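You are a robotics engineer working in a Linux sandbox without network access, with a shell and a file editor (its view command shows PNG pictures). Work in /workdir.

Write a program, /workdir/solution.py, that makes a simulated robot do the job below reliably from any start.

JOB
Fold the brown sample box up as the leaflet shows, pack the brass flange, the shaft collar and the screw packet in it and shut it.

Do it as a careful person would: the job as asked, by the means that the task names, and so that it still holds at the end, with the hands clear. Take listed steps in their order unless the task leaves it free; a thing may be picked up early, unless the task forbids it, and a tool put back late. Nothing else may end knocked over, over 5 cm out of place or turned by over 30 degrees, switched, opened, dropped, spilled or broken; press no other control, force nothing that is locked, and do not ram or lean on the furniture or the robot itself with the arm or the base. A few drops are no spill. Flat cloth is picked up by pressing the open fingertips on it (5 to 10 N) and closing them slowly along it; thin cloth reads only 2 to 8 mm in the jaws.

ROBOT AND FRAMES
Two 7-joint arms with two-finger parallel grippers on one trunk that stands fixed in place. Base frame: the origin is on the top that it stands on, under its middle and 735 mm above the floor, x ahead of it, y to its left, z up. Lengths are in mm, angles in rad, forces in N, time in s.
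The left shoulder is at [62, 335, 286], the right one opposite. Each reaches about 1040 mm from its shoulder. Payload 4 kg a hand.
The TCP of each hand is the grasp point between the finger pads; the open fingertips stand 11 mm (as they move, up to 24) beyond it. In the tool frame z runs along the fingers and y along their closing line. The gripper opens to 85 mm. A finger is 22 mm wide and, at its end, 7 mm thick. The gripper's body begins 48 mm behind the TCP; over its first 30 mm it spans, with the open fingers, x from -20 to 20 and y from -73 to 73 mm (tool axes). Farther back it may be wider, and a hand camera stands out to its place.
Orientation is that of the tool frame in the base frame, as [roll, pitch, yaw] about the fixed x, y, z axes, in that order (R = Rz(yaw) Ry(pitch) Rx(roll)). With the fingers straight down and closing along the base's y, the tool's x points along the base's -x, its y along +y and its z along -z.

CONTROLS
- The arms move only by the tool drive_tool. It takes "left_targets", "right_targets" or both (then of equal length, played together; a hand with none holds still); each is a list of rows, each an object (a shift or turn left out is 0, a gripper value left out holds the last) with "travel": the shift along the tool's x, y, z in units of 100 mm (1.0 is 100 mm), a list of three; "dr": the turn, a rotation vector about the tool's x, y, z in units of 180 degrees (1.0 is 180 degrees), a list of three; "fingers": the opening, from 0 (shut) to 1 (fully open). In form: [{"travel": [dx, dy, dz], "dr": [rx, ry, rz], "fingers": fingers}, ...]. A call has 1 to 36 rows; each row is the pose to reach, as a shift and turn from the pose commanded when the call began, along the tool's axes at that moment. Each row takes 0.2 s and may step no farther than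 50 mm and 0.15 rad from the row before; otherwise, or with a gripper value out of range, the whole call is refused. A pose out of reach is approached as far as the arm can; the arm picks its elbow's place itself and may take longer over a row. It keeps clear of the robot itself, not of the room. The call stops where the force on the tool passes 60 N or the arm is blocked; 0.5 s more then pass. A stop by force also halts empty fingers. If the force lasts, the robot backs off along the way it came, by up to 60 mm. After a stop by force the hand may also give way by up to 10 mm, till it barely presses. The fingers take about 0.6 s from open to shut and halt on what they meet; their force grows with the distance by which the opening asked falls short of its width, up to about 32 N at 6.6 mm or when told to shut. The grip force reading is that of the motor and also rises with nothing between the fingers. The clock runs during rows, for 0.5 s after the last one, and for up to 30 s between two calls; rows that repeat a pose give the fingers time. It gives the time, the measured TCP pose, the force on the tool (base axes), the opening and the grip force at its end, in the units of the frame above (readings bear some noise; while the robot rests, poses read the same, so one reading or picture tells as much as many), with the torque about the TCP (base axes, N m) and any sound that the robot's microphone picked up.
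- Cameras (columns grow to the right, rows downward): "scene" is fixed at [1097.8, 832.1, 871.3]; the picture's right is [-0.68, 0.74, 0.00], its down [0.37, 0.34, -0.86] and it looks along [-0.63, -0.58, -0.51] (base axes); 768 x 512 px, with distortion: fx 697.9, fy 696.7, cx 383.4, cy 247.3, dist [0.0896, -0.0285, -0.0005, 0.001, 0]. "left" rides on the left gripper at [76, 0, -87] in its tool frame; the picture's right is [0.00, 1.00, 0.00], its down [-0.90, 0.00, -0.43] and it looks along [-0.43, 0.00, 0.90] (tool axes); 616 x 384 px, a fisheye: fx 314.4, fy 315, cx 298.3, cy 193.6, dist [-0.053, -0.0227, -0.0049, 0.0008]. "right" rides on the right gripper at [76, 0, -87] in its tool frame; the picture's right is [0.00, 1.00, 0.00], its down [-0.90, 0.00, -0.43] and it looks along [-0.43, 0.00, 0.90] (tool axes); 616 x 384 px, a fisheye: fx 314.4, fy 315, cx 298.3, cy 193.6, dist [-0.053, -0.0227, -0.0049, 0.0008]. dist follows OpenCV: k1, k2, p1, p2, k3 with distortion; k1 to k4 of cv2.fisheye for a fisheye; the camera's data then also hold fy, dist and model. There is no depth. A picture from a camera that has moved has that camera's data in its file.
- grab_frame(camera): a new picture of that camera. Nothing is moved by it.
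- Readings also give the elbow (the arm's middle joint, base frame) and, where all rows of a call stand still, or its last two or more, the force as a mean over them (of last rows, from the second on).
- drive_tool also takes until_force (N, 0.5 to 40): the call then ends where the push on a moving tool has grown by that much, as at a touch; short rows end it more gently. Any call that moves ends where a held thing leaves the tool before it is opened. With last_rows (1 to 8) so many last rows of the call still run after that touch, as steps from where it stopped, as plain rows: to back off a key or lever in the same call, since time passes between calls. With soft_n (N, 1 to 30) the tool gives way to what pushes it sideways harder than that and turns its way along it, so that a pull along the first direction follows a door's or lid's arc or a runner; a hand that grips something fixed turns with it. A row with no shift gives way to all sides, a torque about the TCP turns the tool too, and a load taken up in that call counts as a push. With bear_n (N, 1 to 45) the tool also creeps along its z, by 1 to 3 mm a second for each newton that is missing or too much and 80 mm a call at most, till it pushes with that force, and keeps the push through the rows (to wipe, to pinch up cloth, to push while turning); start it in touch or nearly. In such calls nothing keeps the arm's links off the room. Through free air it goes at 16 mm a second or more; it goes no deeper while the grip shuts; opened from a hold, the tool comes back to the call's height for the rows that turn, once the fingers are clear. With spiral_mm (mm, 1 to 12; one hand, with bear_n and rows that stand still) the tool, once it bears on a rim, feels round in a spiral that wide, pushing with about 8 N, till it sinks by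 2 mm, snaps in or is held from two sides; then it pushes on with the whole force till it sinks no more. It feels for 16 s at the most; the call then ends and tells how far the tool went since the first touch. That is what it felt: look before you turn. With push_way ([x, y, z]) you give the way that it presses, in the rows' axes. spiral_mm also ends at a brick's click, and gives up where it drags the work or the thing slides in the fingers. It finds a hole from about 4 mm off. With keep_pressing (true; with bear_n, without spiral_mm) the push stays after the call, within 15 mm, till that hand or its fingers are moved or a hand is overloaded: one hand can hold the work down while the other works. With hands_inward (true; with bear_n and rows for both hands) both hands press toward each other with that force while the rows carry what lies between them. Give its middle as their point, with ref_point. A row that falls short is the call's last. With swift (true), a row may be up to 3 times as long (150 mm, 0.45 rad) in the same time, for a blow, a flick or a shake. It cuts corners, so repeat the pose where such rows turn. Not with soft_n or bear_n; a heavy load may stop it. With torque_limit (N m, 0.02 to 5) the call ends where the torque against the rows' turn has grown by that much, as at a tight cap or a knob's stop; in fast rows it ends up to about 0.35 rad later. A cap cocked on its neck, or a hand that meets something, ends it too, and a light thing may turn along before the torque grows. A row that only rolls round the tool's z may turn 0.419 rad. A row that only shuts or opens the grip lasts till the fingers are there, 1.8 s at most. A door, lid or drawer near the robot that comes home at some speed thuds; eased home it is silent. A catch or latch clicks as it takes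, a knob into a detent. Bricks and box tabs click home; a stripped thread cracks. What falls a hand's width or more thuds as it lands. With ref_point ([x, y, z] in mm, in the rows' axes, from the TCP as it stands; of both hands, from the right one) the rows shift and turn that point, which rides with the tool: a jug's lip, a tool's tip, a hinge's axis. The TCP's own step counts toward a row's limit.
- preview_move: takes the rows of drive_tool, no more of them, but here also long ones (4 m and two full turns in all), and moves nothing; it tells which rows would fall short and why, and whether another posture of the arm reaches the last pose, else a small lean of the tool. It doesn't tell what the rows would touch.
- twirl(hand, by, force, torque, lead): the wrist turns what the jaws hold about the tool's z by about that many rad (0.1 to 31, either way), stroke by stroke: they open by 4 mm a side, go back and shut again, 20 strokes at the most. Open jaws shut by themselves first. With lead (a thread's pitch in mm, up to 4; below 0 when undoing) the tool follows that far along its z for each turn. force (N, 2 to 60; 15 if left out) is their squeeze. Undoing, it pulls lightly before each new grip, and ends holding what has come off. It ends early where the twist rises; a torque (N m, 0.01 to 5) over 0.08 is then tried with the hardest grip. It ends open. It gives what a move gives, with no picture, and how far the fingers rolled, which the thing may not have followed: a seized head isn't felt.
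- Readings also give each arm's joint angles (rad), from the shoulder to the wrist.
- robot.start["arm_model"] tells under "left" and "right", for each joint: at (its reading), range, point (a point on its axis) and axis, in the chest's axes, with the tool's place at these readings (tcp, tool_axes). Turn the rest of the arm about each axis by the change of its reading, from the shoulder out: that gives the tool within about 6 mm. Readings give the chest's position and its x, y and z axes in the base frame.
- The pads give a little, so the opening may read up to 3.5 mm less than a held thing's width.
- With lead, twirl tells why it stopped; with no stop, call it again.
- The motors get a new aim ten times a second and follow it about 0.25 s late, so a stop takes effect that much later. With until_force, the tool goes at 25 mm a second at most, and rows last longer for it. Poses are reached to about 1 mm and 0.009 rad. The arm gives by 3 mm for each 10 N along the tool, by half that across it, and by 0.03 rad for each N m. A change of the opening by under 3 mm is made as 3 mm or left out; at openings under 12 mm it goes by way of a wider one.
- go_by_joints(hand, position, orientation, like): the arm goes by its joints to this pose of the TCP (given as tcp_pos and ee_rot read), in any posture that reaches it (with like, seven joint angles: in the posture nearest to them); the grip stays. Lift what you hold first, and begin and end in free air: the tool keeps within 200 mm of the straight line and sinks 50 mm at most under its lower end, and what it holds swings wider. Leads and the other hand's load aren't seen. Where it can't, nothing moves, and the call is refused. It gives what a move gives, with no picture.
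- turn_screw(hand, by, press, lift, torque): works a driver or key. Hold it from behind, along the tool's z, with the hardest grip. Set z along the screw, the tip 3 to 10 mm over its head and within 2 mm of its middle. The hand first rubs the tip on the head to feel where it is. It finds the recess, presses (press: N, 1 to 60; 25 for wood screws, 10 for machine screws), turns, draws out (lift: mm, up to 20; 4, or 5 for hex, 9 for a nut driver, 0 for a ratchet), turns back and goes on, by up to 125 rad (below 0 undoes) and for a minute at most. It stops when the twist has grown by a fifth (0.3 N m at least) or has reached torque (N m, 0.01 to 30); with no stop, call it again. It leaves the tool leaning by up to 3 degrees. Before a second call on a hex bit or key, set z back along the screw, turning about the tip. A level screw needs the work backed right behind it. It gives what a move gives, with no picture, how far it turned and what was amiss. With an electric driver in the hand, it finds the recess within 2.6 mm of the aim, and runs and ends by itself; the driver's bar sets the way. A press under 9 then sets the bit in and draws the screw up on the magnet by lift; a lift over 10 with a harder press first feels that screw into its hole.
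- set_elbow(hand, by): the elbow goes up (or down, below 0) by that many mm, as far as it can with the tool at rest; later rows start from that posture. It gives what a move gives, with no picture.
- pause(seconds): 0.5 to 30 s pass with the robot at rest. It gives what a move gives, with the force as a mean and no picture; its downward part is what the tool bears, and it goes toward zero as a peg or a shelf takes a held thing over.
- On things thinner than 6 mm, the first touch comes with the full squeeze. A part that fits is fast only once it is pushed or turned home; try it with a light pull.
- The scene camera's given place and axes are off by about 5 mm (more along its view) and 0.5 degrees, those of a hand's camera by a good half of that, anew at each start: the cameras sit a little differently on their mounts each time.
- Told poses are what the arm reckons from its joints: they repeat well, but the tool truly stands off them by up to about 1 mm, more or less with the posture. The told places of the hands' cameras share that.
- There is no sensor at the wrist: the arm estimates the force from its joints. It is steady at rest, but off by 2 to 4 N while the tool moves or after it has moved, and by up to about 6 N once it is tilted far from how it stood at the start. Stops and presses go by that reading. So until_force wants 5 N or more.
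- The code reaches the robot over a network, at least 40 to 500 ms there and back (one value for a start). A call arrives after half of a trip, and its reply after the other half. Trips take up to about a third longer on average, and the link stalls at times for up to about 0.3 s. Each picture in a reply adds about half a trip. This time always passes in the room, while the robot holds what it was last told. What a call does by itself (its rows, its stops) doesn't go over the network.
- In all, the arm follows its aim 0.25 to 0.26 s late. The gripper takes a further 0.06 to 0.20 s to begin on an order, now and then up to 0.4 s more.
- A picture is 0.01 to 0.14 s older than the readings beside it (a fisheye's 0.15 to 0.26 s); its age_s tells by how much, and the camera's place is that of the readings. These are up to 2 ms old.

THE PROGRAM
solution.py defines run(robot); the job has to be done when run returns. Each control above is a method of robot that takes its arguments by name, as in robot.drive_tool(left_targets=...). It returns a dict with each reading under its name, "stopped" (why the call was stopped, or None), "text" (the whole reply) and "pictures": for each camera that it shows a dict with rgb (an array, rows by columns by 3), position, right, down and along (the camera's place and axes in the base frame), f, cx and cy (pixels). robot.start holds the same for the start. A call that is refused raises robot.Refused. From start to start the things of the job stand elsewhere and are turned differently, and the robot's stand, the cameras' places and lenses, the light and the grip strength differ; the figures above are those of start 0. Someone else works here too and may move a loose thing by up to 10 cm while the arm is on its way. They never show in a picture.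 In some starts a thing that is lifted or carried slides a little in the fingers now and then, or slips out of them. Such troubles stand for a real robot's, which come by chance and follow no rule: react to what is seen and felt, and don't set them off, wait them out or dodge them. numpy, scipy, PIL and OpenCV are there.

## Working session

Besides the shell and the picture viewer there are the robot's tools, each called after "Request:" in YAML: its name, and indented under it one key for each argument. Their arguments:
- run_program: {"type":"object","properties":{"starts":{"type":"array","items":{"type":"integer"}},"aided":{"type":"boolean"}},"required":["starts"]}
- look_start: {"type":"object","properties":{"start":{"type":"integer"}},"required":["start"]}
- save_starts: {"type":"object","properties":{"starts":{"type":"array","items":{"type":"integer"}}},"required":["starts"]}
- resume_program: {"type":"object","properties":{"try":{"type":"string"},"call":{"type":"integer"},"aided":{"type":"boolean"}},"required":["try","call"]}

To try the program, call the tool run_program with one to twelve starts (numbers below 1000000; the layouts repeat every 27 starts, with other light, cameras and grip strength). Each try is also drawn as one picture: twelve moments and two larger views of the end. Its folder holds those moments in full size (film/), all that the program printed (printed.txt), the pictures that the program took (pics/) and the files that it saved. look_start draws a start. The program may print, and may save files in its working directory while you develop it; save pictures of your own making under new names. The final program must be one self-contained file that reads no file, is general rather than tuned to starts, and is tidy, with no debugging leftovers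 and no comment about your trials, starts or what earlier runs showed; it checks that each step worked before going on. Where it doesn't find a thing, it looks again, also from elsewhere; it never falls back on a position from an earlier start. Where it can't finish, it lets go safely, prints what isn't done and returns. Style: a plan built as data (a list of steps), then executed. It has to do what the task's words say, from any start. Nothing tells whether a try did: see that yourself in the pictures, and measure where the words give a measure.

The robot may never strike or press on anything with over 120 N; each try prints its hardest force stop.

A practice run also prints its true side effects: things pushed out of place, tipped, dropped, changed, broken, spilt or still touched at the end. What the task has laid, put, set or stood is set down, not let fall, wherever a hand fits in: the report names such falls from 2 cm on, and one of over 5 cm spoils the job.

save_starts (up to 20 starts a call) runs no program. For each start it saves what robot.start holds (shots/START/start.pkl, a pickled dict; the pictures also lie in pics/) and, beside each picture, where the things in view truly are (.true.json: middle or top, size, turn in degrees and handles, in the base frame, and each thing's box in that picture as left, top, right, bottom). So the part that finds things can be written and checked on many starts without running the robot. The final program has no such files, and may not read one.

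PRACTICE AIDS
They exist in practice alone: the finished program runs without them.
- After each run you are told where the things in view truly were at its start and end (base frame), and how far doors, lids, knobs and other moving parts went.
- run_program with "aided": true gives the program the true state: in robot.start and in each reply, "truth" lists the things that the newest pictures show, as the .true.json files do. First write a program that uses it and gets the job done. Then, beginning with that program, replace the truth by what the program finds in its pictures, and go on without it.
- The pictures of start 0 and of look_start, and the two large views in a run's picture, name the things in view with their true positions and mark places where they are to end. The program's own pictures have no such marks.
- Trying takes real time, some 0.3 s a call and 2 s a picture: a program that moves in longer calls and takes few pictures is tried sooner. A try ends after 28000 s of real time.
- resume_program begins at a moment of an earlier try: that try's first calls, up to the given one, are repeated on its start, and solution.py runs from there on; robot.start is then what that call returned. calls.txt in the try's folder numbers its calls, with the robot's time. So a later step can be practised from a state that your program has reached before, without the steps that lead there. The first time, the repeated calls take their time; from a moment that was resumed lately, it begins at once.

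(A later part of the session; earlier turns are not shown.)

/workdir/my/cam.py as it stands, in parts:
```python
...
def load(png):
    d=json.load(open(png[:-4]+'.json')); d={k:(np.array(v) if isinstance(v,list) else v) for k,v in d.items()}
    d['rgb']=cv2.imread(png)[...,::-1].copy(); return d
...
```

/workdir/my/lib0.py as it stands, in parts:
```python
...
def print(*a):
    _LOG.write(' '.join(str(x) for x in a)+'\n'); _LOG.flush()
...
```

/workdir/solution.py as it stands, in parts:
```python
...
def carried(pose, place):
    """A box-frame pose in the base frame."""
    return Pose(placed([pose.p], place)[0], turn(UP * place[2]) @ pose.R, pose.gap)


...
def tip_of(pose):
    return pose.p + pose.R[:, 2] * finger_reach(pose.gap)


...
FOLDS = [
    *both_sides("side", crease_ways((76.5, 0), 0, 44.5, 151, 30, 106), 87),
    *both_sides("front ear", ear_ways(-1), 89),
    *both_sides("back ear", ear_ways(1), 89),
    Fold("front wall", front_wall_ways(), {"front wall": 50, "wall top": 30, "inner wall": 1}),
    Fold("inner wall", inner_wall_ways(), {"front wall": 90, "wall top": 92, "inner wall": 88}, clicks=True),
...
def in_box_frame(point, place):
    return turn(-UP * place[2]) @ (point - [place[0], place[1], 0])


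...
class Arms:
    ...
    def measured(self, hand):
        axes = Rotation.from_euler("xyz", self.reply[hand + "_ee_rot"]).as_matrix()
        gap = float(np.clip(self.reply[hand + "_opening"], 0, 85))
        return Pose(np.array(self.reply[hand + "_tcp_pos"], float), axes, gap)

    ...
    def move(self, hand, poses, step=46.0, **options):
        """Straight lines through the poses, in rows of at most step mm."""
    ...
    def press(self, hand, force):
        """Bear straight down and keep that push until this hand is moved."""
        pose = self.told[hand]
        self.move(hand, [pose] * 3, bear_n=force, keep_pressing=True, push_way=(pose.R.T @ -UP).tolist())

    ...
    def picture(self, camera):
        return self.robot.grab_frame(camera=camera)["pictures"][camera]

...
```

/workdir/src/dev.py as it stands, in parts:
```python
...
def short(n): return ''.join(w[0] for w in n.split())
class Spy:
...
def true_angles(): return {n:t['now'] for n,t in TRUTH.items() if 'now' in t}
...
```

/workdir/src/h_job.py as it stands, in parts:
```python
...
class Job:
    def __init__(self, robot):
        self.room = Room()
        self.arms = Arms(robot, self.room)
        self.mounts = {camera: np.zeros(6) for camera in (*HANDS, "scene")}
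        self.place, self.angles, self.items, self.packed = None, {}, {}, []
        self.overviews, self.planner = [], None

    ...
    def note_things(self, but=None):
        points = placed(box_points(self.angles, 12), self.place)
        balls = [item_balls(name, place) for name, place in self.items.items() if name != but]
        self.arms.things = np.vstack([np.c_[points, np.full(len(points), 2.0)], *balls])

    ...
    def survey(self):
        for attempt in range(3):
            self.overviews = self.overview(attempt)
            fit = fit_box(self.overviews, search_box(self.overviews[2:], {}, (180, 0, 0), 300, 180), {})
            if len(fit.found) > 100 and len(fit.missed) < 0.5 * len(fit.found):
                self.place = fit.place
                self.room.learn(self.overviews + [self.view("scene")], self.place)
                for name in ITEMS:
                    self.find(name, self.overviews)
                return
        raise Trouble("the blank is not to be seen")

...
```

View /workdir/my/m1.png

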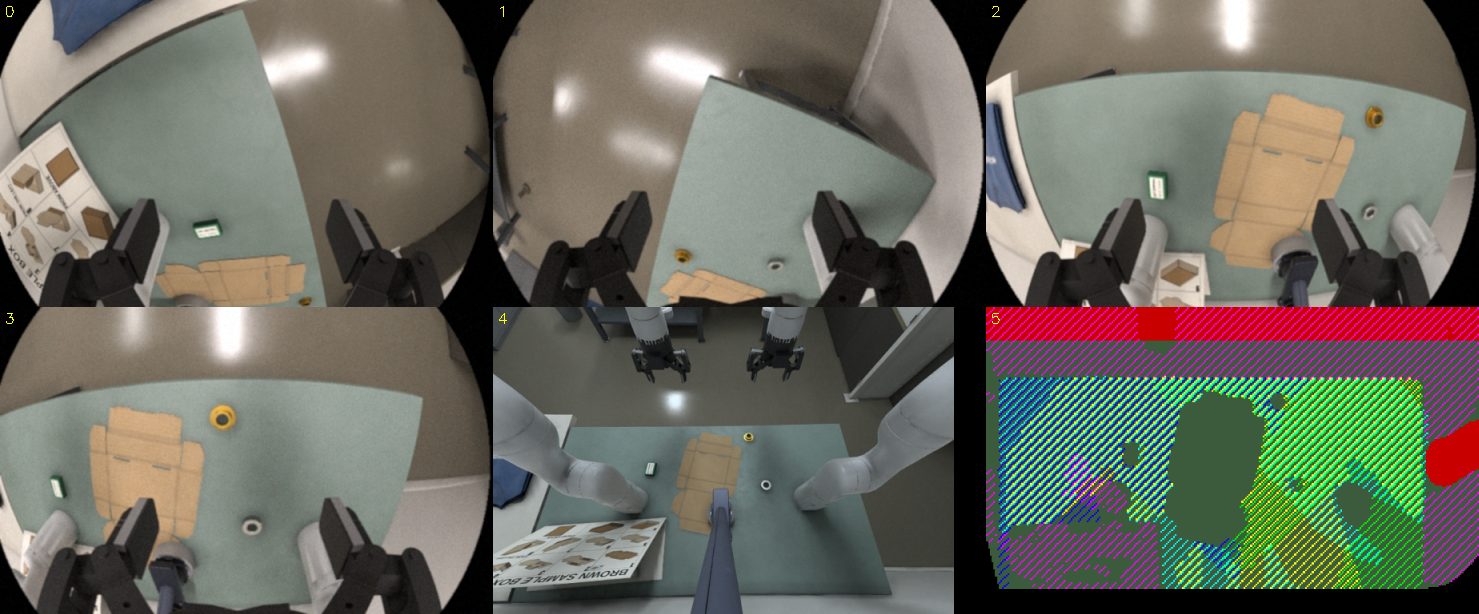

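View /workdir/my/m2.png

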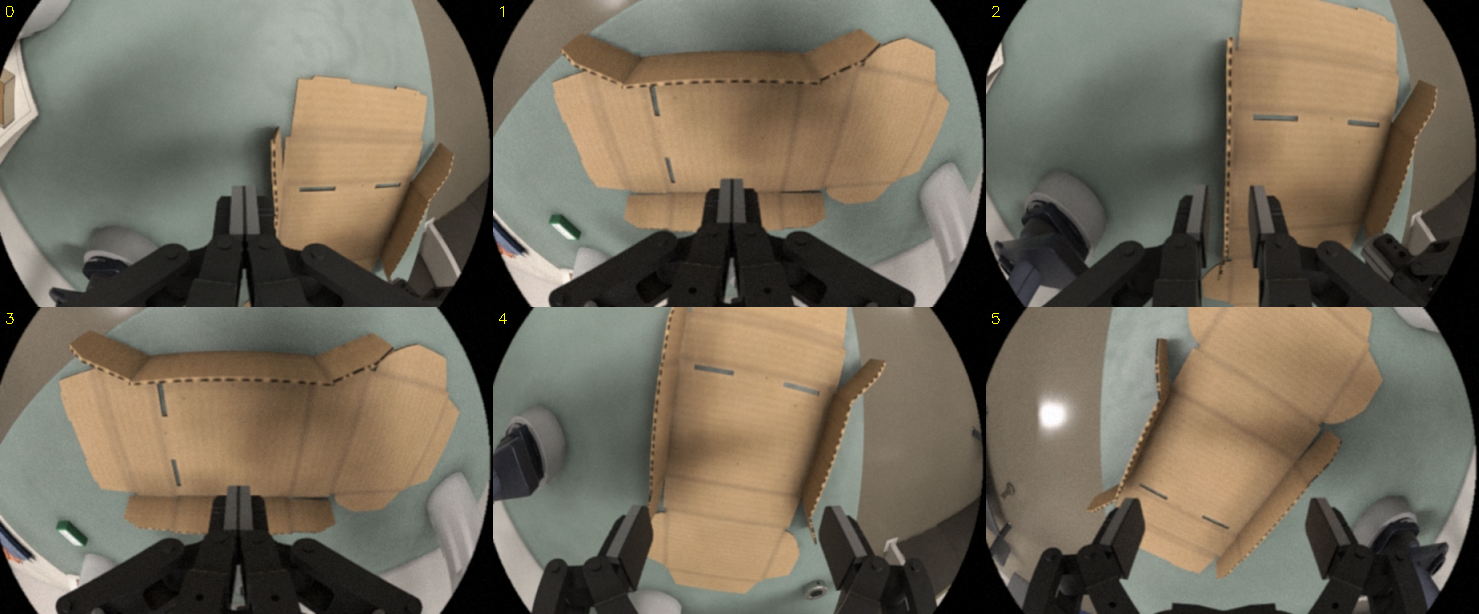

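```bash
cd /workdir; sed -n '124,134p' runs/048_start24/calls.txt | cut -c1-200; ls runs/048_start24; sed -i 's/self.room.learn(self.overviews + \[self.view("scene")\], self.place)/self.room.learn(self.overviews, self.place)/; s/for camera in (\*HANDS, "scene")}/for camera in HANDS}/' src/h_job.py
cat > src/x1.py <<'E'
def resume(robot,run,v):
    r=pickle.load(open(f'/workdir/runs/{run}/rec.pkl','rb'))[v]; j=Job(Spy(robot)); j.place,j.angles,j.items=r['place'],r['angles'],r['items']; j.mounts.update(r['mounts']); j.note_things(); return j
def ang(): return {short(n):round(a) for n,a in true_angles().items() if abs(a)>.4}
def run(robot):
    j=resume(robot,'048_start24',32); A=j.arms; way=FOLDS[2].ways[0]; hands={'work':'left','hold':'right'}
    for i,st in enumerate(way[:3]):
        h=hands[st.role]; P=[carried(p,j.place) for p in st.poses]
        if i<2: A.move(h,P)
        else:
            for p in P[:5]:
                A.move(h,[p]); A.picture('right'); print(ang(),in_box_frame(tip_of(A.measured(h)),j.place),A.reply[h+'_wrist_force'])
            A.picture('left')
        if st.press: A.press(h,st.press); print(in_box_frame(tip_of(A.measured(h)),j.place))
E
cd src; cat [a-i]_*.py dev.py x1.py > ../solution.py
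```

```text
124 354.6 s drive_tool
125 361.4 s drive_tool
126 361.7 s grab_frame
127 362.2 s grab_frame
128 364.2 s drive_tool
129 365.6 s drive_tool
130 367.3 s drive_tool
131 371.2 s drive_tool
132 372.8 s drive_tool
133 375.4 s drive_tool
134 376.8 s drive_tool
calls.txt
film
film.png
log.txt
pics
printed.txt
rec.pkl
solution.py
```

Request:
resume_program:
  try: "048_start24"
  call: 127
  aided: true

```text
start 24: the program ran to its end; ended at 376 s after 14 calls; force stops 0; side effects: sample flange on the floor; sample box is still touched; sample box right front ear is still touched; sample flange was dropped, not set down; picture: runs/049_start24/film.png
truly, at the start (base frame, mm): brown sample box middle [193.0, 45.0, 2.0], turned 78.0 degrees; brass flange middle [331.0, -127.0, 9.0], turned -163.0 degrees; brown sample box inside top [191.0, 46.0, 3.0], turned 78.0 degrees; shaft collar middle [108.0, -179.0, 9.0], turned -173.0 degrees; screw packet middle [186.0, 287.0, 9.0], turned -5.0 degrees; brown sample box right front ear middle [298.0, 124.0, 2.0], turned to -0.0 degrees (shut 90.0, open 0.0); brown sample box inner wall middle [325.0, 17.0, 2.0], turned to 0.0 degrees (shut 90.0, open 0.0); brown sample box left front ear middle [257.0, -70.0, 2.0], turned to -0.0 degrees (shut 90.0, open 0.0); brown sample box wall top middle [300.0, 22.0, 2.0], turned to -0.0 degrees (shut 90.0, open 0.0); brown sample box front wall middle [275.0, 28.0, 2.0], turned to -0.0 degrees (shut 90.0, open 0.0); brown sample box right side middle [213.0, 142.0, 2.0], turned to -0.0 degrees (shut 90.0, open 0.0); brown sample box left side middle [172.0, -52.0, 2.0], turned to -0.0 degrees (shut 90.0, open 0.0)
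truly, at the end (base frame, mm): brown sample box middle [260.0, -39.0, 1.0], turned 160.0 degrees; brown sample box inside top [260.0, -41.0, 3.0], turned 160.0 degrees; shaft collar middle [340.0, -320.0, 9.0], turned 171.0 degrees; screw packet middle [186.0, 287.0, 9.0], turned -5.0 degrees; brown sample box right front ear middle [229.0, 61.0, 24.0], turned to 26.5 degrees (shut 90.0, open 0.0); brown sample box left side middle [331.0, -65.0, 24.0], turned to 92.3 degrees (shut 90.0, open 0.0); brown sample box wall top middle [298.0, 64.0, 2.0], turned to -0.0 degrees (shut 90.0, open 0.0); brown sample box front wall middle [289.0, 40.0, 2.0], turned to 0.1 degrees (shut 90.0, open 0.0); brown sample box inner wall middle [306.0, 88.0, 2.0], turned to -0.0 degrees (shut 90.0, open 0.0); brown sample box back wall middle [232.0, -119.0, 2.0], turned to 0.2 degrees (shut 90.0, open 0.0); brown sample box left back ear middle [317.0, -145.0, 24.0], turned to -32.4 degrees (shut 90.0, open 0.0); brown sample box left front ear middle [374.0, 7.0, 25.0], turned to -32.4 degrees (shut 90.0, open 0.0); brown sample box right side middle [189.0, -14.0, 24.0], turned to 91.5 degrees (shut 90.0, open 0.0); brown sample box right back ear middle [157.0, -91.0, 24.0], turned to -7.8 degrees (shut 90.0, open 0.0); brown sample box lid middle [205.0, -193.0, 2.0], turned to -0.0 degrees (shut 90.0, open 0.0); brown sample box left lid wing middle [287.0, -225.0, 2.0], turned to 0.0 degrees (shut 90.0, open 0.0)
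truly, parts that move: brown sample box right front ear turns from 90 (shut) to 0 (open) degrees: -0 at the start, -19.5 to 26.9 on the way, 26.5 at the end; brown sample box inner wall turns from 90 (shut) to 0 (open) degrees: 0 at the start, 0 to 0 on the way, -0 at the end; brown sample box left front ear turns from 90 (shut) to 0 (open) degrees: -0 at the start, -58.9 to 0.3 on the way, -32.4 at the end; brown sample box wall top turns from 90 (shut) to 0 (open) degrees: -0 at the start, -0 to -0 on the way, -0 at the end; brown sample box front wall turns from 90 (shut) to 0 (open) degrees: -0 at the start, -0 to 0.3 on the way, 0.1 at the end; brown sample box right side turns from 90 (shut) to 0 (open) degrees: -0 at the start, -0 to 142.9 on the way, 91.5 at the end; brown sample box left side turns from 90 (shut) to 0 (open) degrees: -0 at the start, -0 to 154.5 on the way, 92.3 at the end; brown sample box left back ear turns from 90 (shut) to 0 (open) degrees: 0 at the start, -58.8 to 0.1 on the way, -32.4 at the end
[-30.    7.7   5.2]
{'rfe': -2, 'ls': 92, 'lbe': -32, 'rs': 80, 'lfe': -32, 'rbe': -8} [ 99.4 -95.4   5.1] [-1.3, 1.3, 2.5]
{'rfe': 2, 'ls': 92, 'lbe': -32, 'rs': 88, 'lfe': -32, 'rbe': -8} [  91.7 -102.5    6. ] [-1.4, -1.6, 0.7]
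{'rfe': 8, 'ls': 92, 'lbe': -32, 'rs': 90, 'lfe': -32, 'rbe': -8} [  83.9 -109.8    6.2] [-2.3, -0.5, 0.7]
{'rfe': 16, 'ls': 92, 'lbe': -32, 'rs': 92, 'lfe': -32, 'rbe': -8} [  76.3 -108.5    6.3] [-2.4, 0.3, 1.5]
{'rfe': 27, 'ls': 92, 'lbe': -32, 'rs': 92, 'lfe': -32, 'rbe': -8} [  68.6 -105.8    7.8] [-1.1, 0.4, 1.5]
```

```bash
cd /workdir/runs; ls -ld --time-style=full-iso 04[5-9]*/calls.txt 047*/pics/*00*.png | awk '{print $7,$9}' | sort | head -40; sed -n '1,62p' 048_start24/calls.txt | awk '{printf "%s %s; ",$2,substr($4,1,2)}'
```

```text
00:00:00.000000000 045_start12/calls.txt
00:00:00.000000000 045_start23/calls.txt
00:00:00.000000000 045_start26/calls.txt
00:00:00.000000000 045_start3/calls.txt
00:00:00.000000000 047_start12/calls.txt
00:00:00.000000000 047_start12/pics/000_left.png
00:00:00.000000000 047_start12/pics/000_right.png
00:00:00.000000000 047_start12/pics/000_scene.png
00:00:00.000000000 047_start12/pics/009_left.png
00:00:00.000000000 047_start2/calls.txt
00:00:00.000000000 047_start2/pics/000_left.png
00:00:00.000000000 047_start2/pics/000_right.png
00:00:00.000000000 047_start2/pics/000_scene.png
00:00:00.000000000 047_start2/pics/007_right.png
00:00:00.000000000 047_start23/calls.txt
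00:00:00.000000000 047_start23/pics/000_left.png
00:00:00.000000000 047_start23/pics/000_right.png
00:00:00.000000000 047_start23/pics/000_scene.png
00:00:00.000000000 047_start23/pics/007_left.png
00:00:00.000000000 047_start26/calls.txt
00:00:00.000000000 047_start26/pics/000_left.png
00:00:00.000000000 047_start26/pics/000_right.png
00:00:00.000000000 047_start26/pics/000_scene.png
00:00:00.000000000 047_start26/pics/006_right.png
00:00:00.000000000 048_start24/calls.txt
00:00:00.000000000 049_start24/calls.txt
2.2 dr; 3.5 dr; 11.5 dr; 12.8 dr; 13.8 dr; 15.0 dr; 16.9 se; 25.0 dr; 26.1 dr; 27.1 dr; 27.3 gr; 28.4 dr; 28.7 gr; 33.9 dr; 34.2 gr; 39.2 dr; 39.5 gr; 41.4 gr; 45.4 dr; 45.7 gr; 49.2 dr; 51.7 dr; 53.2 se; 53.5 gr; 57.0 dr; 60.4 dr; 60.7 gr; 63.6 dr; 67.5 dr; 67.8 gr; 101.8 dr; 103.3 se; 103.5 gr; 104.7 dr; 106.5 dr; 108.0 dr; 108.9 dr; 112.9 dr; 114.8 se; 116.5 dr; 118.0 dr; 119.2 dr; 120.6 dr; 120.9 gr; 129.6 dr; 130.9 dr; 132.4 se; 132.7 gr; 141.4 dr; 143.1 se; 143.3 gr; 151.9 dr; 153.3 se; 153.6 gr; 156.3 dr; 156.6 gr; 159.6 dr; 159.9 gr; 167.7 dr; 168.0 gr; 175.8 dr; 176.1 gr; 
```

```bash
cd /workdir; ls; ls src my runs | head -150; wc -l src/*.py; nproc
```

```text
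my
pics
runs
shots
solution.py
src
start0
my:
a.png
b.png
cam.py
clear.py
e1.py
e10.py
e11.py
e12.py
e13.py
e14.py
e15.py
e16.py
e17.py
e18.py
e19.py
e2.py
e20.py
e21.py
e22.py
e23.py
e3.py
e4.py
e5.py
e6.py
e7.py
e8.py
e9.py
kin.py
last.sh
ld.py
leaf1.png
lg.sh
lib0.py
m1.png
m2.png
m3.png
mk.sh
mock.py
mont.py
off.py
ops.py
patch.py
t1.py
t2.py
t3.py
t4.py
t5.py
t6.py
t7.py
top.py

runs:
002_start1
004_start20
005_start26
006_start20
007_start20
008_start20
009_start20
010_start20
011_start20
012_start20
013_start20
014_start20
015_start20
016_start20
017_start20
018_start20
019_start20
020_start20
021_start20
022_start20
023_start20
024_start20
025_start20
026_start20
027_start20
028_start20
029_start20
030_start20
031_start20
032_start20
033_start20
034_start20
035_start20
036_start20
037_start20
038_start20
039_start20
040_start20
041_start20
042_start20
043_start20
044_start12
044_start19
044_start2
045_start12
045_start23
045_start26
045_start3
047_start12
047_start2
047_start23
047_start26
048_start24
049_start24

src:
a_head.py
b_arm.py
c_box.py
d_folds.py
dev.py
e_see.py
f_room.py
g_plan.py
h_job.py
i_run.py
s1.py
x1.py
  113 src/a_head.py
  102 src/b_arm.py
   74 src/c_box.py
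  189 src/d_folds.py
   78 src/dev.py
  250 src/e_see.py
  229 src/f_room.py
  146 src/g_plan.py
  350 src/h_job.py
   16 src/i_run.py
   12 src/s1.py
   13 src/x1.py
 1572 total
2
```

```bash
cd /workdir/src; cat a_head.py b_arm.py c_box.py d_folds.py
```

```text
"""Fold the brown sample box, pack the flange, the collar and the screw packet, and shut it.

Lengths are in mm, angles in degrees. The box frame has its origin under the middle of the box's
floor, x toward one side wall and y toward the lid. Every fold is written down as hand strokes in
that frame; the box is then placed where both arms can make these strokes.
"""
from collections import namedtuple
from itertools import product

import cv2
import numpy as np
from scipy import ndimage, sparse
from scipy.optimize import least_squares
from scipy.sparse.csgraph import dijkstra
from scipy.spatial.transform import Rotation

HANDS = ("left", "right")
OTHER = {"left": "right", "right": "left"}
SIDE = {"left": 1, "right": -1}
UP = np.array([0.0, 0.0, 1.0])


class Trouble(Exception):
    """Something did not go as meant; the step may be tried again."""


# ---------------------------------------------------------------------------------- geometry

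Pose = namedtuple("Pose", "p R gap")  # TCP, tool axes, opening of the fingers


def sin(deg):
    return np.sin(np.radians(deg))


def cos(deg):
    return np.cos(np.radians(deg))


def wrap(deg):
    return (deg + 180) % 360 - 180


def heading(deg):
    return np.stack([cos(deg), sin(deg), np.zeros_like(deg, float)], -1)


def azimuth(v):
    return np.degrees(np.arctan2(v[..., 1], v[..., 0]))


def dot(a, b):
    return np.einsum("...i,...i->...", a, b)


def norm(v):
    return np.sqrt(dot(v, v))


def turn(vector):
    """Rotation matrix of a rotation vector in degrees."""
    return Rotation.from_rotvec(np.radians(vector)).as_matrix()


def placed(points, place):
    """Box-frame points (n, 3) in the base frame, for one place (x, y, yaw) or an array of them."""
    place = np.asarray(place, float)
    yaw = place[..., 2]
    axes = np.stack([heading(yaw), heading(yaw + 90), UP + 0 * place, place * (1, 1, 0)], -2)
    return np.c_[points, np.ones(len(points))] @ axes


def at_height(points, z):
    return np.concatenate([points[..., :2], np.full(points.shape[:-1] + (1,), float(z))], -1)


def carried(pose, place):
    """A box-frame pose in the base frame."""
    return Pose(placed([pose.p], place)[0], turn(UP * place[2]) @ pose.R, pose.gap)


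def aim(camera, toward=0.0, lean=0.0):
    """Tool axes with the fingers down, the camera to one side and the wrist leaning to another."""
    upright = np.column_stack([heading(camera), heading(camera - 90), -UP])
    return turn(heading(toward + 90) * lean) @ upright


def finger_reach(gap):
    """How far the fingertips stand beyond the TCP."""
    return 24 - 13 * (gap / 85) ** 2.2


def tip(x, y, z, R, edge=(0, 0), gap=0.0):
    """The pose that puts a point of the fingertips' end plane (edge: its tool x, y) at x, y, z."""
    return Pose(np.array([x, y, z], float) - R @ [edge[0], edge[1], finger_reach(gap)], R, gap)


def raised(pose, by):
    return pose._replace(p=pose.p + UP * by)


def tip_of(pose):
    return pose.p + pose.R[:, 2] * finger_reach(pose.gap)


def mirrored(pose):
    flip = np.diag([-1.0, 1, 1])
    return Pose(flip @ pose.p, flip @ pose.R @ np.diag([1.0, -1, 1]), pose.gap)


def grid(*axes):
    return np.stack(np.meshgrid(*axes, indexing="ij"), -1).astype(float)


# -------------------------------------------------------------------------------------- arms

SHOULDER = {"left": np.array([60.0, 330, 286]), "right": np.array([60.0, -330, 286])}
UPPER_ARM, FOREARM, WRIST_TO_TCP, LINK = 421.0, 314.0, 309.5, 52.0
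NEAREST_WRIST, FARTHEST_WRIST, MOST_ROLL = 252.0, 700.0, 155.0
OVERHEAD = 320.0  # a hand this high passes over everything on the table


def wrist_of(pose):
    return pose.p - WRIST_TO_TCP * pose.R[:, 2]


def forearm_of(hand, wrist):
    """Direction from the raised elbow to the wrist, and the elbow's axis."""
    span = wrist - SHOULDER[hand]
    length = norm(span)
    bend = np.arccos(np.clip((FOREARM**2 + length**2 - UPPER_ARM**2) / (2 * FOREARM * length), -1, 1))
    slope = (np.arcsin(span[..., 2] / length) - bend)[..., None]
    return np.cos(slope) * heading(azimuth(span)) + np.sin(slope) * UP, heading(azimuth(span) + 90)


def least_radius(wrist_height):
    """How far out a wrist this high must be for the upper arm to lean forward."""
    under_elbow = SHOULDER["left"][2] + UPPER_ARM - 3 - wrist_height
    return 46 + np.sqrt(np.maximum(FOREARM**2 - under_elbow**2, 0))


def reach_margin(hand, wrist, camera, fingers):
    """How far (about in mm) the arm stays from its limits; camera, fingers: the tool's x and z."""
    span = wrist - SHOULDER[hand]
    length = norm(span)
    along, axis = forearm_of(hand, wrist)
    outward = np.cross(along, axis)
    straight = camera - (dot(camera, along) / (1 + dot(fingers, along)))[..., None] * (along + fingers)
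    twist = np.degrees(np.arctan2(dot(straight, axis), dot(straight, outward)))
    bend = np.degrees(np.arccos(np.clip(dot(fingers, along), -1, 1)))
    swivel = np.degrees(np.arctan2(-dot(fingers, axis), np.abs(dot(fingers, outward))))
    roll = np.maximum(np.abs(twist), np.abs(twist - swivel * np.minimum(1, bend / 20)))
    return np.min([length - NEAREST_WRIST, FARTHEST_WRIST - length, MOST_ROLL - roll, 108 - bend,
                   160 - np.abs(azimuth(span)), norm(span[..., :2]) - least_radius(wrist[..., 2]) + 15], 0)


def hand_balls(pose):
    """Balls (x, y, z, radius) that cover the hand up to the wrist."""
    half, end = pose.gap / 2, finger_reach(pose.gap)
    balls = [(0, 0, -62, 26), (0, 0, -105, 39), (0, 0, -150, 41), (0, 0, -200, 41), (0, 0, -250, 44),
             (0, 0, -WRIST_TO_TCP, 58), (-40, 0, -101, 23), (80, 0, -101, 26), (48, 0, -112, 15)]
    for s in (-1, 1):
        balls += [(0, s * (half + 3), end - 8, 10), (0, s * (half + 4), end - 25, 12),
                  (0, s * (half + 13), end - 46, 20), (0, s * (41 + half / 4), -50, 24),
                  (57, s * 22, -153, 26)]
    balls = np.array(balls, float)
    balls[:, :3] = pose.p + balls[:, :3] @ pose.R.T
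    return balls


def arm_balls(hand, pose):
    wrist = wrist_of(pose)
    elbow = wrist - FOREARM * forearm_of(hand, wrist)[0]
    links = np.r_[np.linspace(wrist, elbow, 7)[1:], np.linspace(elbow, SHOULDER[hand], 8)[1:-1]]
    return np.r_[hand_balls(pose), np.c_[links, np.full(len(links), LINK)]]


def ball_gap(a, b):
    return (norm(a[:, None, :3] - b[:, :3]) - a[:, None, 3] - b[:, 3]).min()


def glide(hand, start, goal):
    """Poses from start to goal that keep the wrist off the shoulder and never wind it up."""
    def numbers(pose):
        span = wrist_of(pose) - SHOULDER[hand]
        tilt = np.cross(-UP, pose.R[:, 2])
        tilt *= np.degrees(np.arccos(np.clip(-pose.R[2, 2], -1, 1))) / max(norm(tilt), 1e-9)
        roll = wrap(azimuth((turn(-tilt) @ pose.R)[:, 0]) - azimuth(span))
        return np.r_[span[:2], pose.p[2], roll, (turn(-UP * azimuth(span)) @ tilt)[:2]]

    a, b = numbers(start), numbers(goal)
    swing = azimuth(b) - azimuth(a)
    count = int(max(norm((b - a)[:3]) + abs(swing), 5.6 * (abs(swing + b[3] - a[3]) + norm((b - a)[4:]))) / 42)
    poses = []
    for row in np.linspace(a, b, count + 2)[1:-1]:
        R = turn(UP * azimuth(row)) @ turn([*row[4:], 0]) @ aim(row[3])
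        radius = max(norm(row[:2]), min(norm(a[:2]), norm(b[:2]), 280),
                     least_radius(row[2] - WRIST_TO_TCP * R[2, 2]))
        wrist = SHOULDER[hand] + radius * heading(azimuth(row))
        poses.append(Pose(np.r_[(wrist + WRIST_TO_TCP * R[:, 2])[:2], row[2]], R, goal.gap))
    return poses + [goal]


def upright(hand, bearing, z, roll, radius=0):
    """A pose with open fingers pointing down, at this bearing from the shoulder."""
    radius = max(radius, least_radius(z + WRIST_TO_TCP))
    return Pose(at_height(SHOULDER[hand] + radius * heading(bearing), z), aim(bearing + roll), 85.0)


def bearing_of(hand, pose):
    return azimuth(wrist_of(pose) - SHOULDER[hand])


def roll_of(hand, pose):
    return wrap(azimuth(pose.R[:, 0]) - bearing_of(hand, pose))

# ----------------------------------------------------------------------------------- the box

Panel = namedtuple("Panel", "parent hinge out outline")  # out: the way it lies from its crease


def strip(y0, y1, half0, half1):
    return [(-half0, y0), (half0, y0), (half1, y1), (-half1, y1)]


def box_panels():
    panels = {
        "floor": Panel(None, (0, 0), 0, strip(-61.5, 61.5, 76.5, 76.5)),
        "front wall": Panel("floor", (0, -61.5), -90, strip(-61.5, -106.5, 76.5, 76.5)),
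        "wall top": Panel("front wall", (0, -106.5), -90, strip(-106.5, -113, 74, 74)),
        "inner wall": Panel("wall top", (0, -113), -90, strip(-113, -157, 73, 72)),
        "back wall": Panel("floor", (0, 61.5), 90, strip(61.5, 106.5, 76.5, 76.5)),
        "lid": Panel("back wall", (0, 106.5), 90, strip(106.5, 219.5, 72.5, 72.5)),
        "lid flap": Panel("lid", (0, 219.5), 90, strip(219.5, 257, 66.5, 56)),
    }
    paired = {
        "side": Panel("floor", (76.5, 0), 0, [(76.5, -58.5), (121, -58.5), (121, 58.5), (76.5, 58.5)]),
        "front ear": Panel("side", (99, -58.5), -90,
                           [(79.5, -58.5), (119.5, -58.5), (119.5, -99), (109.5, -117), (79.5, -117)]),
        "back ear": Panel("side", (99, 58.5), 90,
                          [(79.5, 58.5), (119.5, 58.5), (119.5, 93), (109.5, 111), (79.5, 111)]),
        "lid wing": Panel("lid", (72.5, 176), 0, [(72.5, 113), (80, 115), (92, 126), (102, 140),
                                                  (109, 154), (109, 198), (72.5, 213)]),
        "tab": Panel("inner wall", (41, -157), -90, [(25, -157), (58, -157), (58, -160), (25, -160)]),
    }
    for (side, s), (name, p) in product((("right ", 1), ("left ", -1)), paired.items()):
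        panels[side + name] = Panel(side + p.parent if p.parent in paired else p.parent,
                                    (s * p.hinge[0], p.hinge[1]), p.out if s > 0 else 180 - p.out,
                                    [(s * x, y) for x, y in p.outline])
    return panels


PANELS = box_panels()
CARD = 3.0


def panel_frames(angles):
    """For each panel, the matrix (3, 4) that takes its flat points to their folded places."""
    frames = {}
    for name, panel in PANELS.items():
        own = np.eye(4)
        if angles.get(name):
            pivot = np.array([*panel.hinge, CARD / 2])
            own[:3, :3] = turn(heading(panel.out - 90) * angles[name])
            own[:3, 3] = pivot - own[:3, :3] @ pivot
        frames[name] = frames[panel.parent] @ own if panel.parent else own[:3]
    return frames


def rim(name, spacing, z):
    """Points round a flat panel (homogeneous), and the directions of the edges they lie on."""
    corners = np.array(PANELS[name].outline, float)
    points, ways = [], []
    for a, b in zip(corners, np.roll(corners, -1, 0)):
        count = int(norm(b - a) / spacing + 0.5)
        points += [[*(a + (b - a) * (i + 0.5) / count), z, 1] for i in range(count)]
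        ways += [[*(b - a) / norm(b - a), 0, 0]] * count
    return np.reshape(points, (-1, 4)), np.reshape(ways, (-1, 4))


def slab(name):
    return np.array([(x, y, z, 1) for x, y in PANELS[name].outline for z in (0, CARD)])


def box_points(angles, spacing=28):
    """A sparse cloud over the edges of all panels, in the box frame."""
    return np.vstack([np.r_[slab(name)[::2], rim(name, spacing, 0)[0]] @ frame.T
                      for name, frame in panel_frames(angles).items()])


# --------------------------------------------------------------------------------- the folds

# role: "hold" or "work"; press: N that the hand keeps bearing down with; dwell: s of rest after it
Stroke = namedtuple("Stroke", "role poses step press dwell", defaults=(46.0, 0, 0))
# ways: alternative lists of strokes; angles: what the creases rest at afterwards
Fold = namedtuple("Fold", "name ways angles clicks", defaults=(False,))


def swung(hinge, out, angle, radius, off):
    """The point of a panel at this angle that lies radius from the crease and off its middle."""
    along, up = radius * cos(angle) - off * sin(angle), radius * sin(angle) + off * cos(angle)
    return np.array([*hinge, CARD / 2]) + along * heading(out) + up * UP


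def poses_of(way, role):
    return [pose for stroke in way if stroke.role == role for pose in stroke.poses]


def flipped(way):
    return [stroke._replace(poses=[mirrored(pose) for pose in stroke.poses]) for stroke in way]


def usable(ways):
    """Those ways in which the working hand stays off the holding one."""
    def apart(way):
        holder = next(hand_balls(stroke.poses[-1]) for stroke in way if stroke.press)
        return all(ball_gap(holder, hand_balls(pose)) > 2 for pose in poses_of(way, "work"))

    return [way for way in ways if apart(way)]


def held(x, y, z, R, work, edge=(0, 0), force=30):
    """The working strokes, with the other hand pressing the box down at x, y, z meanwhile."""
    hover, near = tip(x, y, z + 95, R, edge), tip(x, y, z + 6, R, edge)
    return [Stroke("hold", [hover, raised(near, 14), near], press=force), *work,
            Stroke("hold", [raised(near, 10), hover])]


def landing(at, hover=100):
    """Down to the table, ever more slowly; at(z) gives the pose."""
    return Stroke("work", [at(z) for z in (hover, 40, 12, 4, 1.5, -0.7)])


def crease_ways(hinge, out, length, peak, dwell, back):
    """Catch a flat panel by its edge, roll it up and over to peak, so that it rests upright.

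    The holding hand presses back mm behind the crease. Both hands may lean along the crease.
    """
    radius, ways = length - 6.5, []
    for tilt, camera in product((0, 13, -13), (90, -90, 180)):
        lean = turn(heading(out) * tilt)
        R = lean @ aim(out)

        def at(angle, radius, off):
            return tip(*swung(hinge, out, angle, radius, off) + UP * 7 * abs(sin(tilt)), R, (-11, 0))

        work = [landing(lambda z: at(0, length + 8, z - CARD / 2)),
                Stroke("work", [at(0, radius, -2.2)], step=3),
                Stroke("work", [at(a, radius, -2) for a in range(6, 91, 6)]),
                Stroke("work", [at(a, radius - 2, -1.5) for a in np.linspace(103, peak, 6)], dwell=dwell),
                Stroke("work", [at(a, radius - 2, -1.5) for a in np.linspace(peak - 12, 62, 7)]
                       + [at(0, radius, 65), at(0, radius, 100)])]
        spot = np.array([*hinge, CARD]) - back * heading(out)
        ways.append(held(*spot, lean @ aim(out + camera, out + 180, 17), work))
    return usable(ways)


def ear_ways(end):
    """Sweep an ear of the right side inward, then squeeze it against that side; end: its y sign."""
    ways = []
    for camera, holder_camera, tilt in product((-90, 90), (180, 90, -90), (0, 13, -13)):
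        R = aim(camera)

        def at(x, y, z, gap):
            return tip(x + gap / 2, end * y, z, R, gap=gap)

        def swept(angle):
            along, across = heading(angle + 90)[:2], heading(angle)[:2]
            corners = np.array([(0, 11), (0, -11), (-7, 11), (-7, -11), (-13, 8), (-13, -8)])
            depth = -corners @ across
            touch = np.average(corners, 0, np.exp(depth - depth.max()))
            x, y = ((76.5, 58.5) + (44 - max(0, angle - 60) / 10 - touch @ along) * along
                    + (CARD / 2 + depth.max()) * across)
            return at(x, y, 5 + min(angle, 60) / 15, 51 * np.clip((angle - 30) / 60, 0, 1))

        work = [Stroke("work", [at(114, 105, z, 0) for z in (100, 30, 10, 5)]),
                Stroke("work", [swept(angle) for angle in range(-10, 131, 10)]),
                Stroke("work", [at(66, 34.5, 10, 12)] * 4),
                Stroke("work", [at(62, 34.5, 10, 20)] * 2 + [at(62, 34.5, 100, 20)])]
        holder = turn(heading(0) * tilt) @ aim(holder_camera, 180, 17)
        ways.append(held(-30, -8 * end, CARD, holder, work))
    return usable(ways)


FRONT_HOLDS = [aim(90, 165, 18), aim(-90, 165, 18), aim(180, 150, 18)]


def front_wall_ways():
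    """Roll the inner wall up by its edge, pinch it and draw the front wall upright by it."""
    def edge(angle, radius, off=-2.2):
        return tip(*swung((0, -110), -90, angle, radius, off), aim(-90), (-11, 0))

    def pinch(y, z, gap):
        return tip(35, y + gap / 2, z, aim(0), gap=gap)

    def drawn(angle, gap=0):
        return pinch(-61 - 45 * cos(angle) - gap / 2, 24.5 + 45 * sin(angle), gap)

    work = [landing(lambda z: edge(0, 57, z - CARD / 2)),
            Stroke("work", [edge(0, 47)], step=3),
            Stroke("work", [edge(a, max(43, 47 - a / 5)) for a in range(7, 71, 7)]),
            Stroke("work", [edge(70, 66), edge(0, 50, 80), pinch(-166, 75, 60), pinch(-166, 20, 60),
                            pinch(-166, 8, 60)]),
            Stroke("work", [pinch(-150, 14, 55), pinch(-138, 22, 48), pinch(-124, 30, 36),
                            pinch(-110, 34, 22)] + [pinch(-107, 34, 0)] * 3),
            Stroke("work", [drawn(a) for a in (20, 30, 40, 50, 60, 70, 80, 90, 93)], dwell=20),
            Stroke("work", [drawn(a) for a in (90, 80, 70, 60)] + [drawn(60, 20)] * 3
                   + [pinch(-100, 125, 30)])]
    ways = usable([held(-25, 25, CARD, R, work) for R in FRONT_HOLDS])
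    return ways + [flipped(way) for way in ways]


def inner_wall_ways():
    """Push the inner wall over and down, close the fingers on both walls, press the tabs home."""
    def at(y, z, gap, lean):
        return tip(50, y, z, aim(0, -90, lean), (0, -gap / 2), gap)

    over = [(-135, 125, 0, 25), (-125, 80, 0, 25), (-110, 80, 0, 25), (-80, 82, 0, 25), (-55, 82, 0, 25),
            (-40, 76, 0, 22), (-29, 67, 0, 19), (-22, 58, 0, 15), (-19, 50, 0, 12), (-18, 43, 0, 8),
            (-19, 36, 0, 5), (-21, 28, 0, 0), (-26, 21, 0, 0), (-32, 18, 0, 0), (-36, 17, 0, 0)]
    again = [(-22, 22, 0, 0), (-22, 95, 0, 0), (-30, 110, 55, 15), (-62, 95, 55, 30), (-58, 75, 55, 30)]
    astride = [(-52, 64, 55, 30), (-36, 60, 53, 30), (-21, 55, 50, 30), (-20, 47, 48, 25),
               (-21, 40, 45, 20), (-23, 33, 42, 15), (-26, 27, 38, 10), (-30, 21, 33, 5),
               (-35, 17, 28, 0), (-39, 16, 24, 0), (-43, 16, 20, 0), (-48, 16, 14, 0)] + [(-51.5, 16, 11, 0)] * 3
    work = [Stroke("work", [at(*row) for row in rows]) for rows in (over, again, astride)]
    ways = []
    for way in usable([held(-30, 28, CARD, R, work) for R in FRONT_HOLDS]):
        R = turn(heading(90) * -6) @ way[0].poses[0].R
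        top = [tip(-48, -58, z, R) for z in (90, 58, 53, 50, 47, 44, 42, 42, 42)]
        ways.append(way + [Stroke("hold", top), Stroke("work", [at(-50, 16, 14, 0)] * 3),
                           Stroke("hold", [raised(top[0], 10)]),
                           Stroke("work", [at(-45, 16, 26, 0)] * 3 + [at(-45, 100, 26, 0)])])
    return ways + [flipped(way) for way in ways]


def lid_ways():
    """Crease the lid, push the back wall up and tip the lid shut.

    The holding finger leans on the front wall so that the flap slides down it into the box.
    """
    R = aim(-90, 0, 15)

    def at(y, z):
        return tip(30, y, z + 1.8, R, (11, 0))

    def lid(angle, radius, off=-2):
        return at(*swung((0, 106.5), 90, angle, radius, off)[1:])

    work = [Stroke("work", [at(242, 100), at(242, 40), at(242, 12), at(238, 4), at(232, 1.5), at(226, 0)]),
            Stroke("work", [lid(0, 114, -1.5), lid(1.5, 111.5)]
                   + [lid(a, 111) for a in (4, 8, 14, 20, 30, 40, 50, 60, 70, 80, 90, 97)], dwell=10),
            Stroke("work", [lid(a, 111.5) for a in (85, 70, 55, 45)] + [at(215, 70), at(215, 5)]),
            Stroke("work", [at(170, 5), at(140, 9), at(120, 12), at(109, 12)]
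                   + [at(58 + 45 * cos(a), 12 + 45 * sin(a)) for a in range(10, 71, 10)]
                   + [at(65, 55), at(58, 54), at(52, 54)], dwell=10),
            Stroke("work", [at(48, 70), at(30, 90), at(8, 92), at(2, 80), at(-4, 70), at(-8, 60), at(-10, 52),
                            at(-10, 47), at(-10, 44)], dwell=10),
            Stroke("work", [at(-10, 60), at(20, 130)])]
    ways = [held(-40, -52.8, 50, aim(-90, -90, 20), work, (-11, 0), 25)]
    return ways + [flipped(way) for way in ways]


def both_sides(name, ways, angle):
    return [Fold("right " + name, ways, {"right " + name: angle}),
            Fold("left " + name, [flipped(way) for way in ways], {"left " + name: angle})]


FOLDS = [
    *both_sides("side", crease_ways((76.5, 0), 0, 44.5, 151, 30, 106), 87),
    *both_sides("front ear", ear_ways(-1), 89),
    *both_sides("back ear", ear_ways(1), 89),
    Fold("front wall", front_wall_ways(), {"front wall": 50, "wall top": 30, "inner wall": 1}),
    Fold("inner wall", inner_wall_ways(), {"front wall": 90, "wall top": 92, "inner wall": 88}, clicks=True),
    *both_sides("lid wing", crease_ways((72.5, 172), 0, 36.5, 171, 1, 117), 94),
    Fold("lid flap", crease_ways((0, 219.5), 90, 37.5, 140, 0, 100), {"lid flap": 77}),
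    Fold("lid", lid_ways(), {"back wall": 87, "lid": 91, "lid flap": 88}),
]
TRAY_FOLDS = 8  # these make the open tray; the others shut it
```

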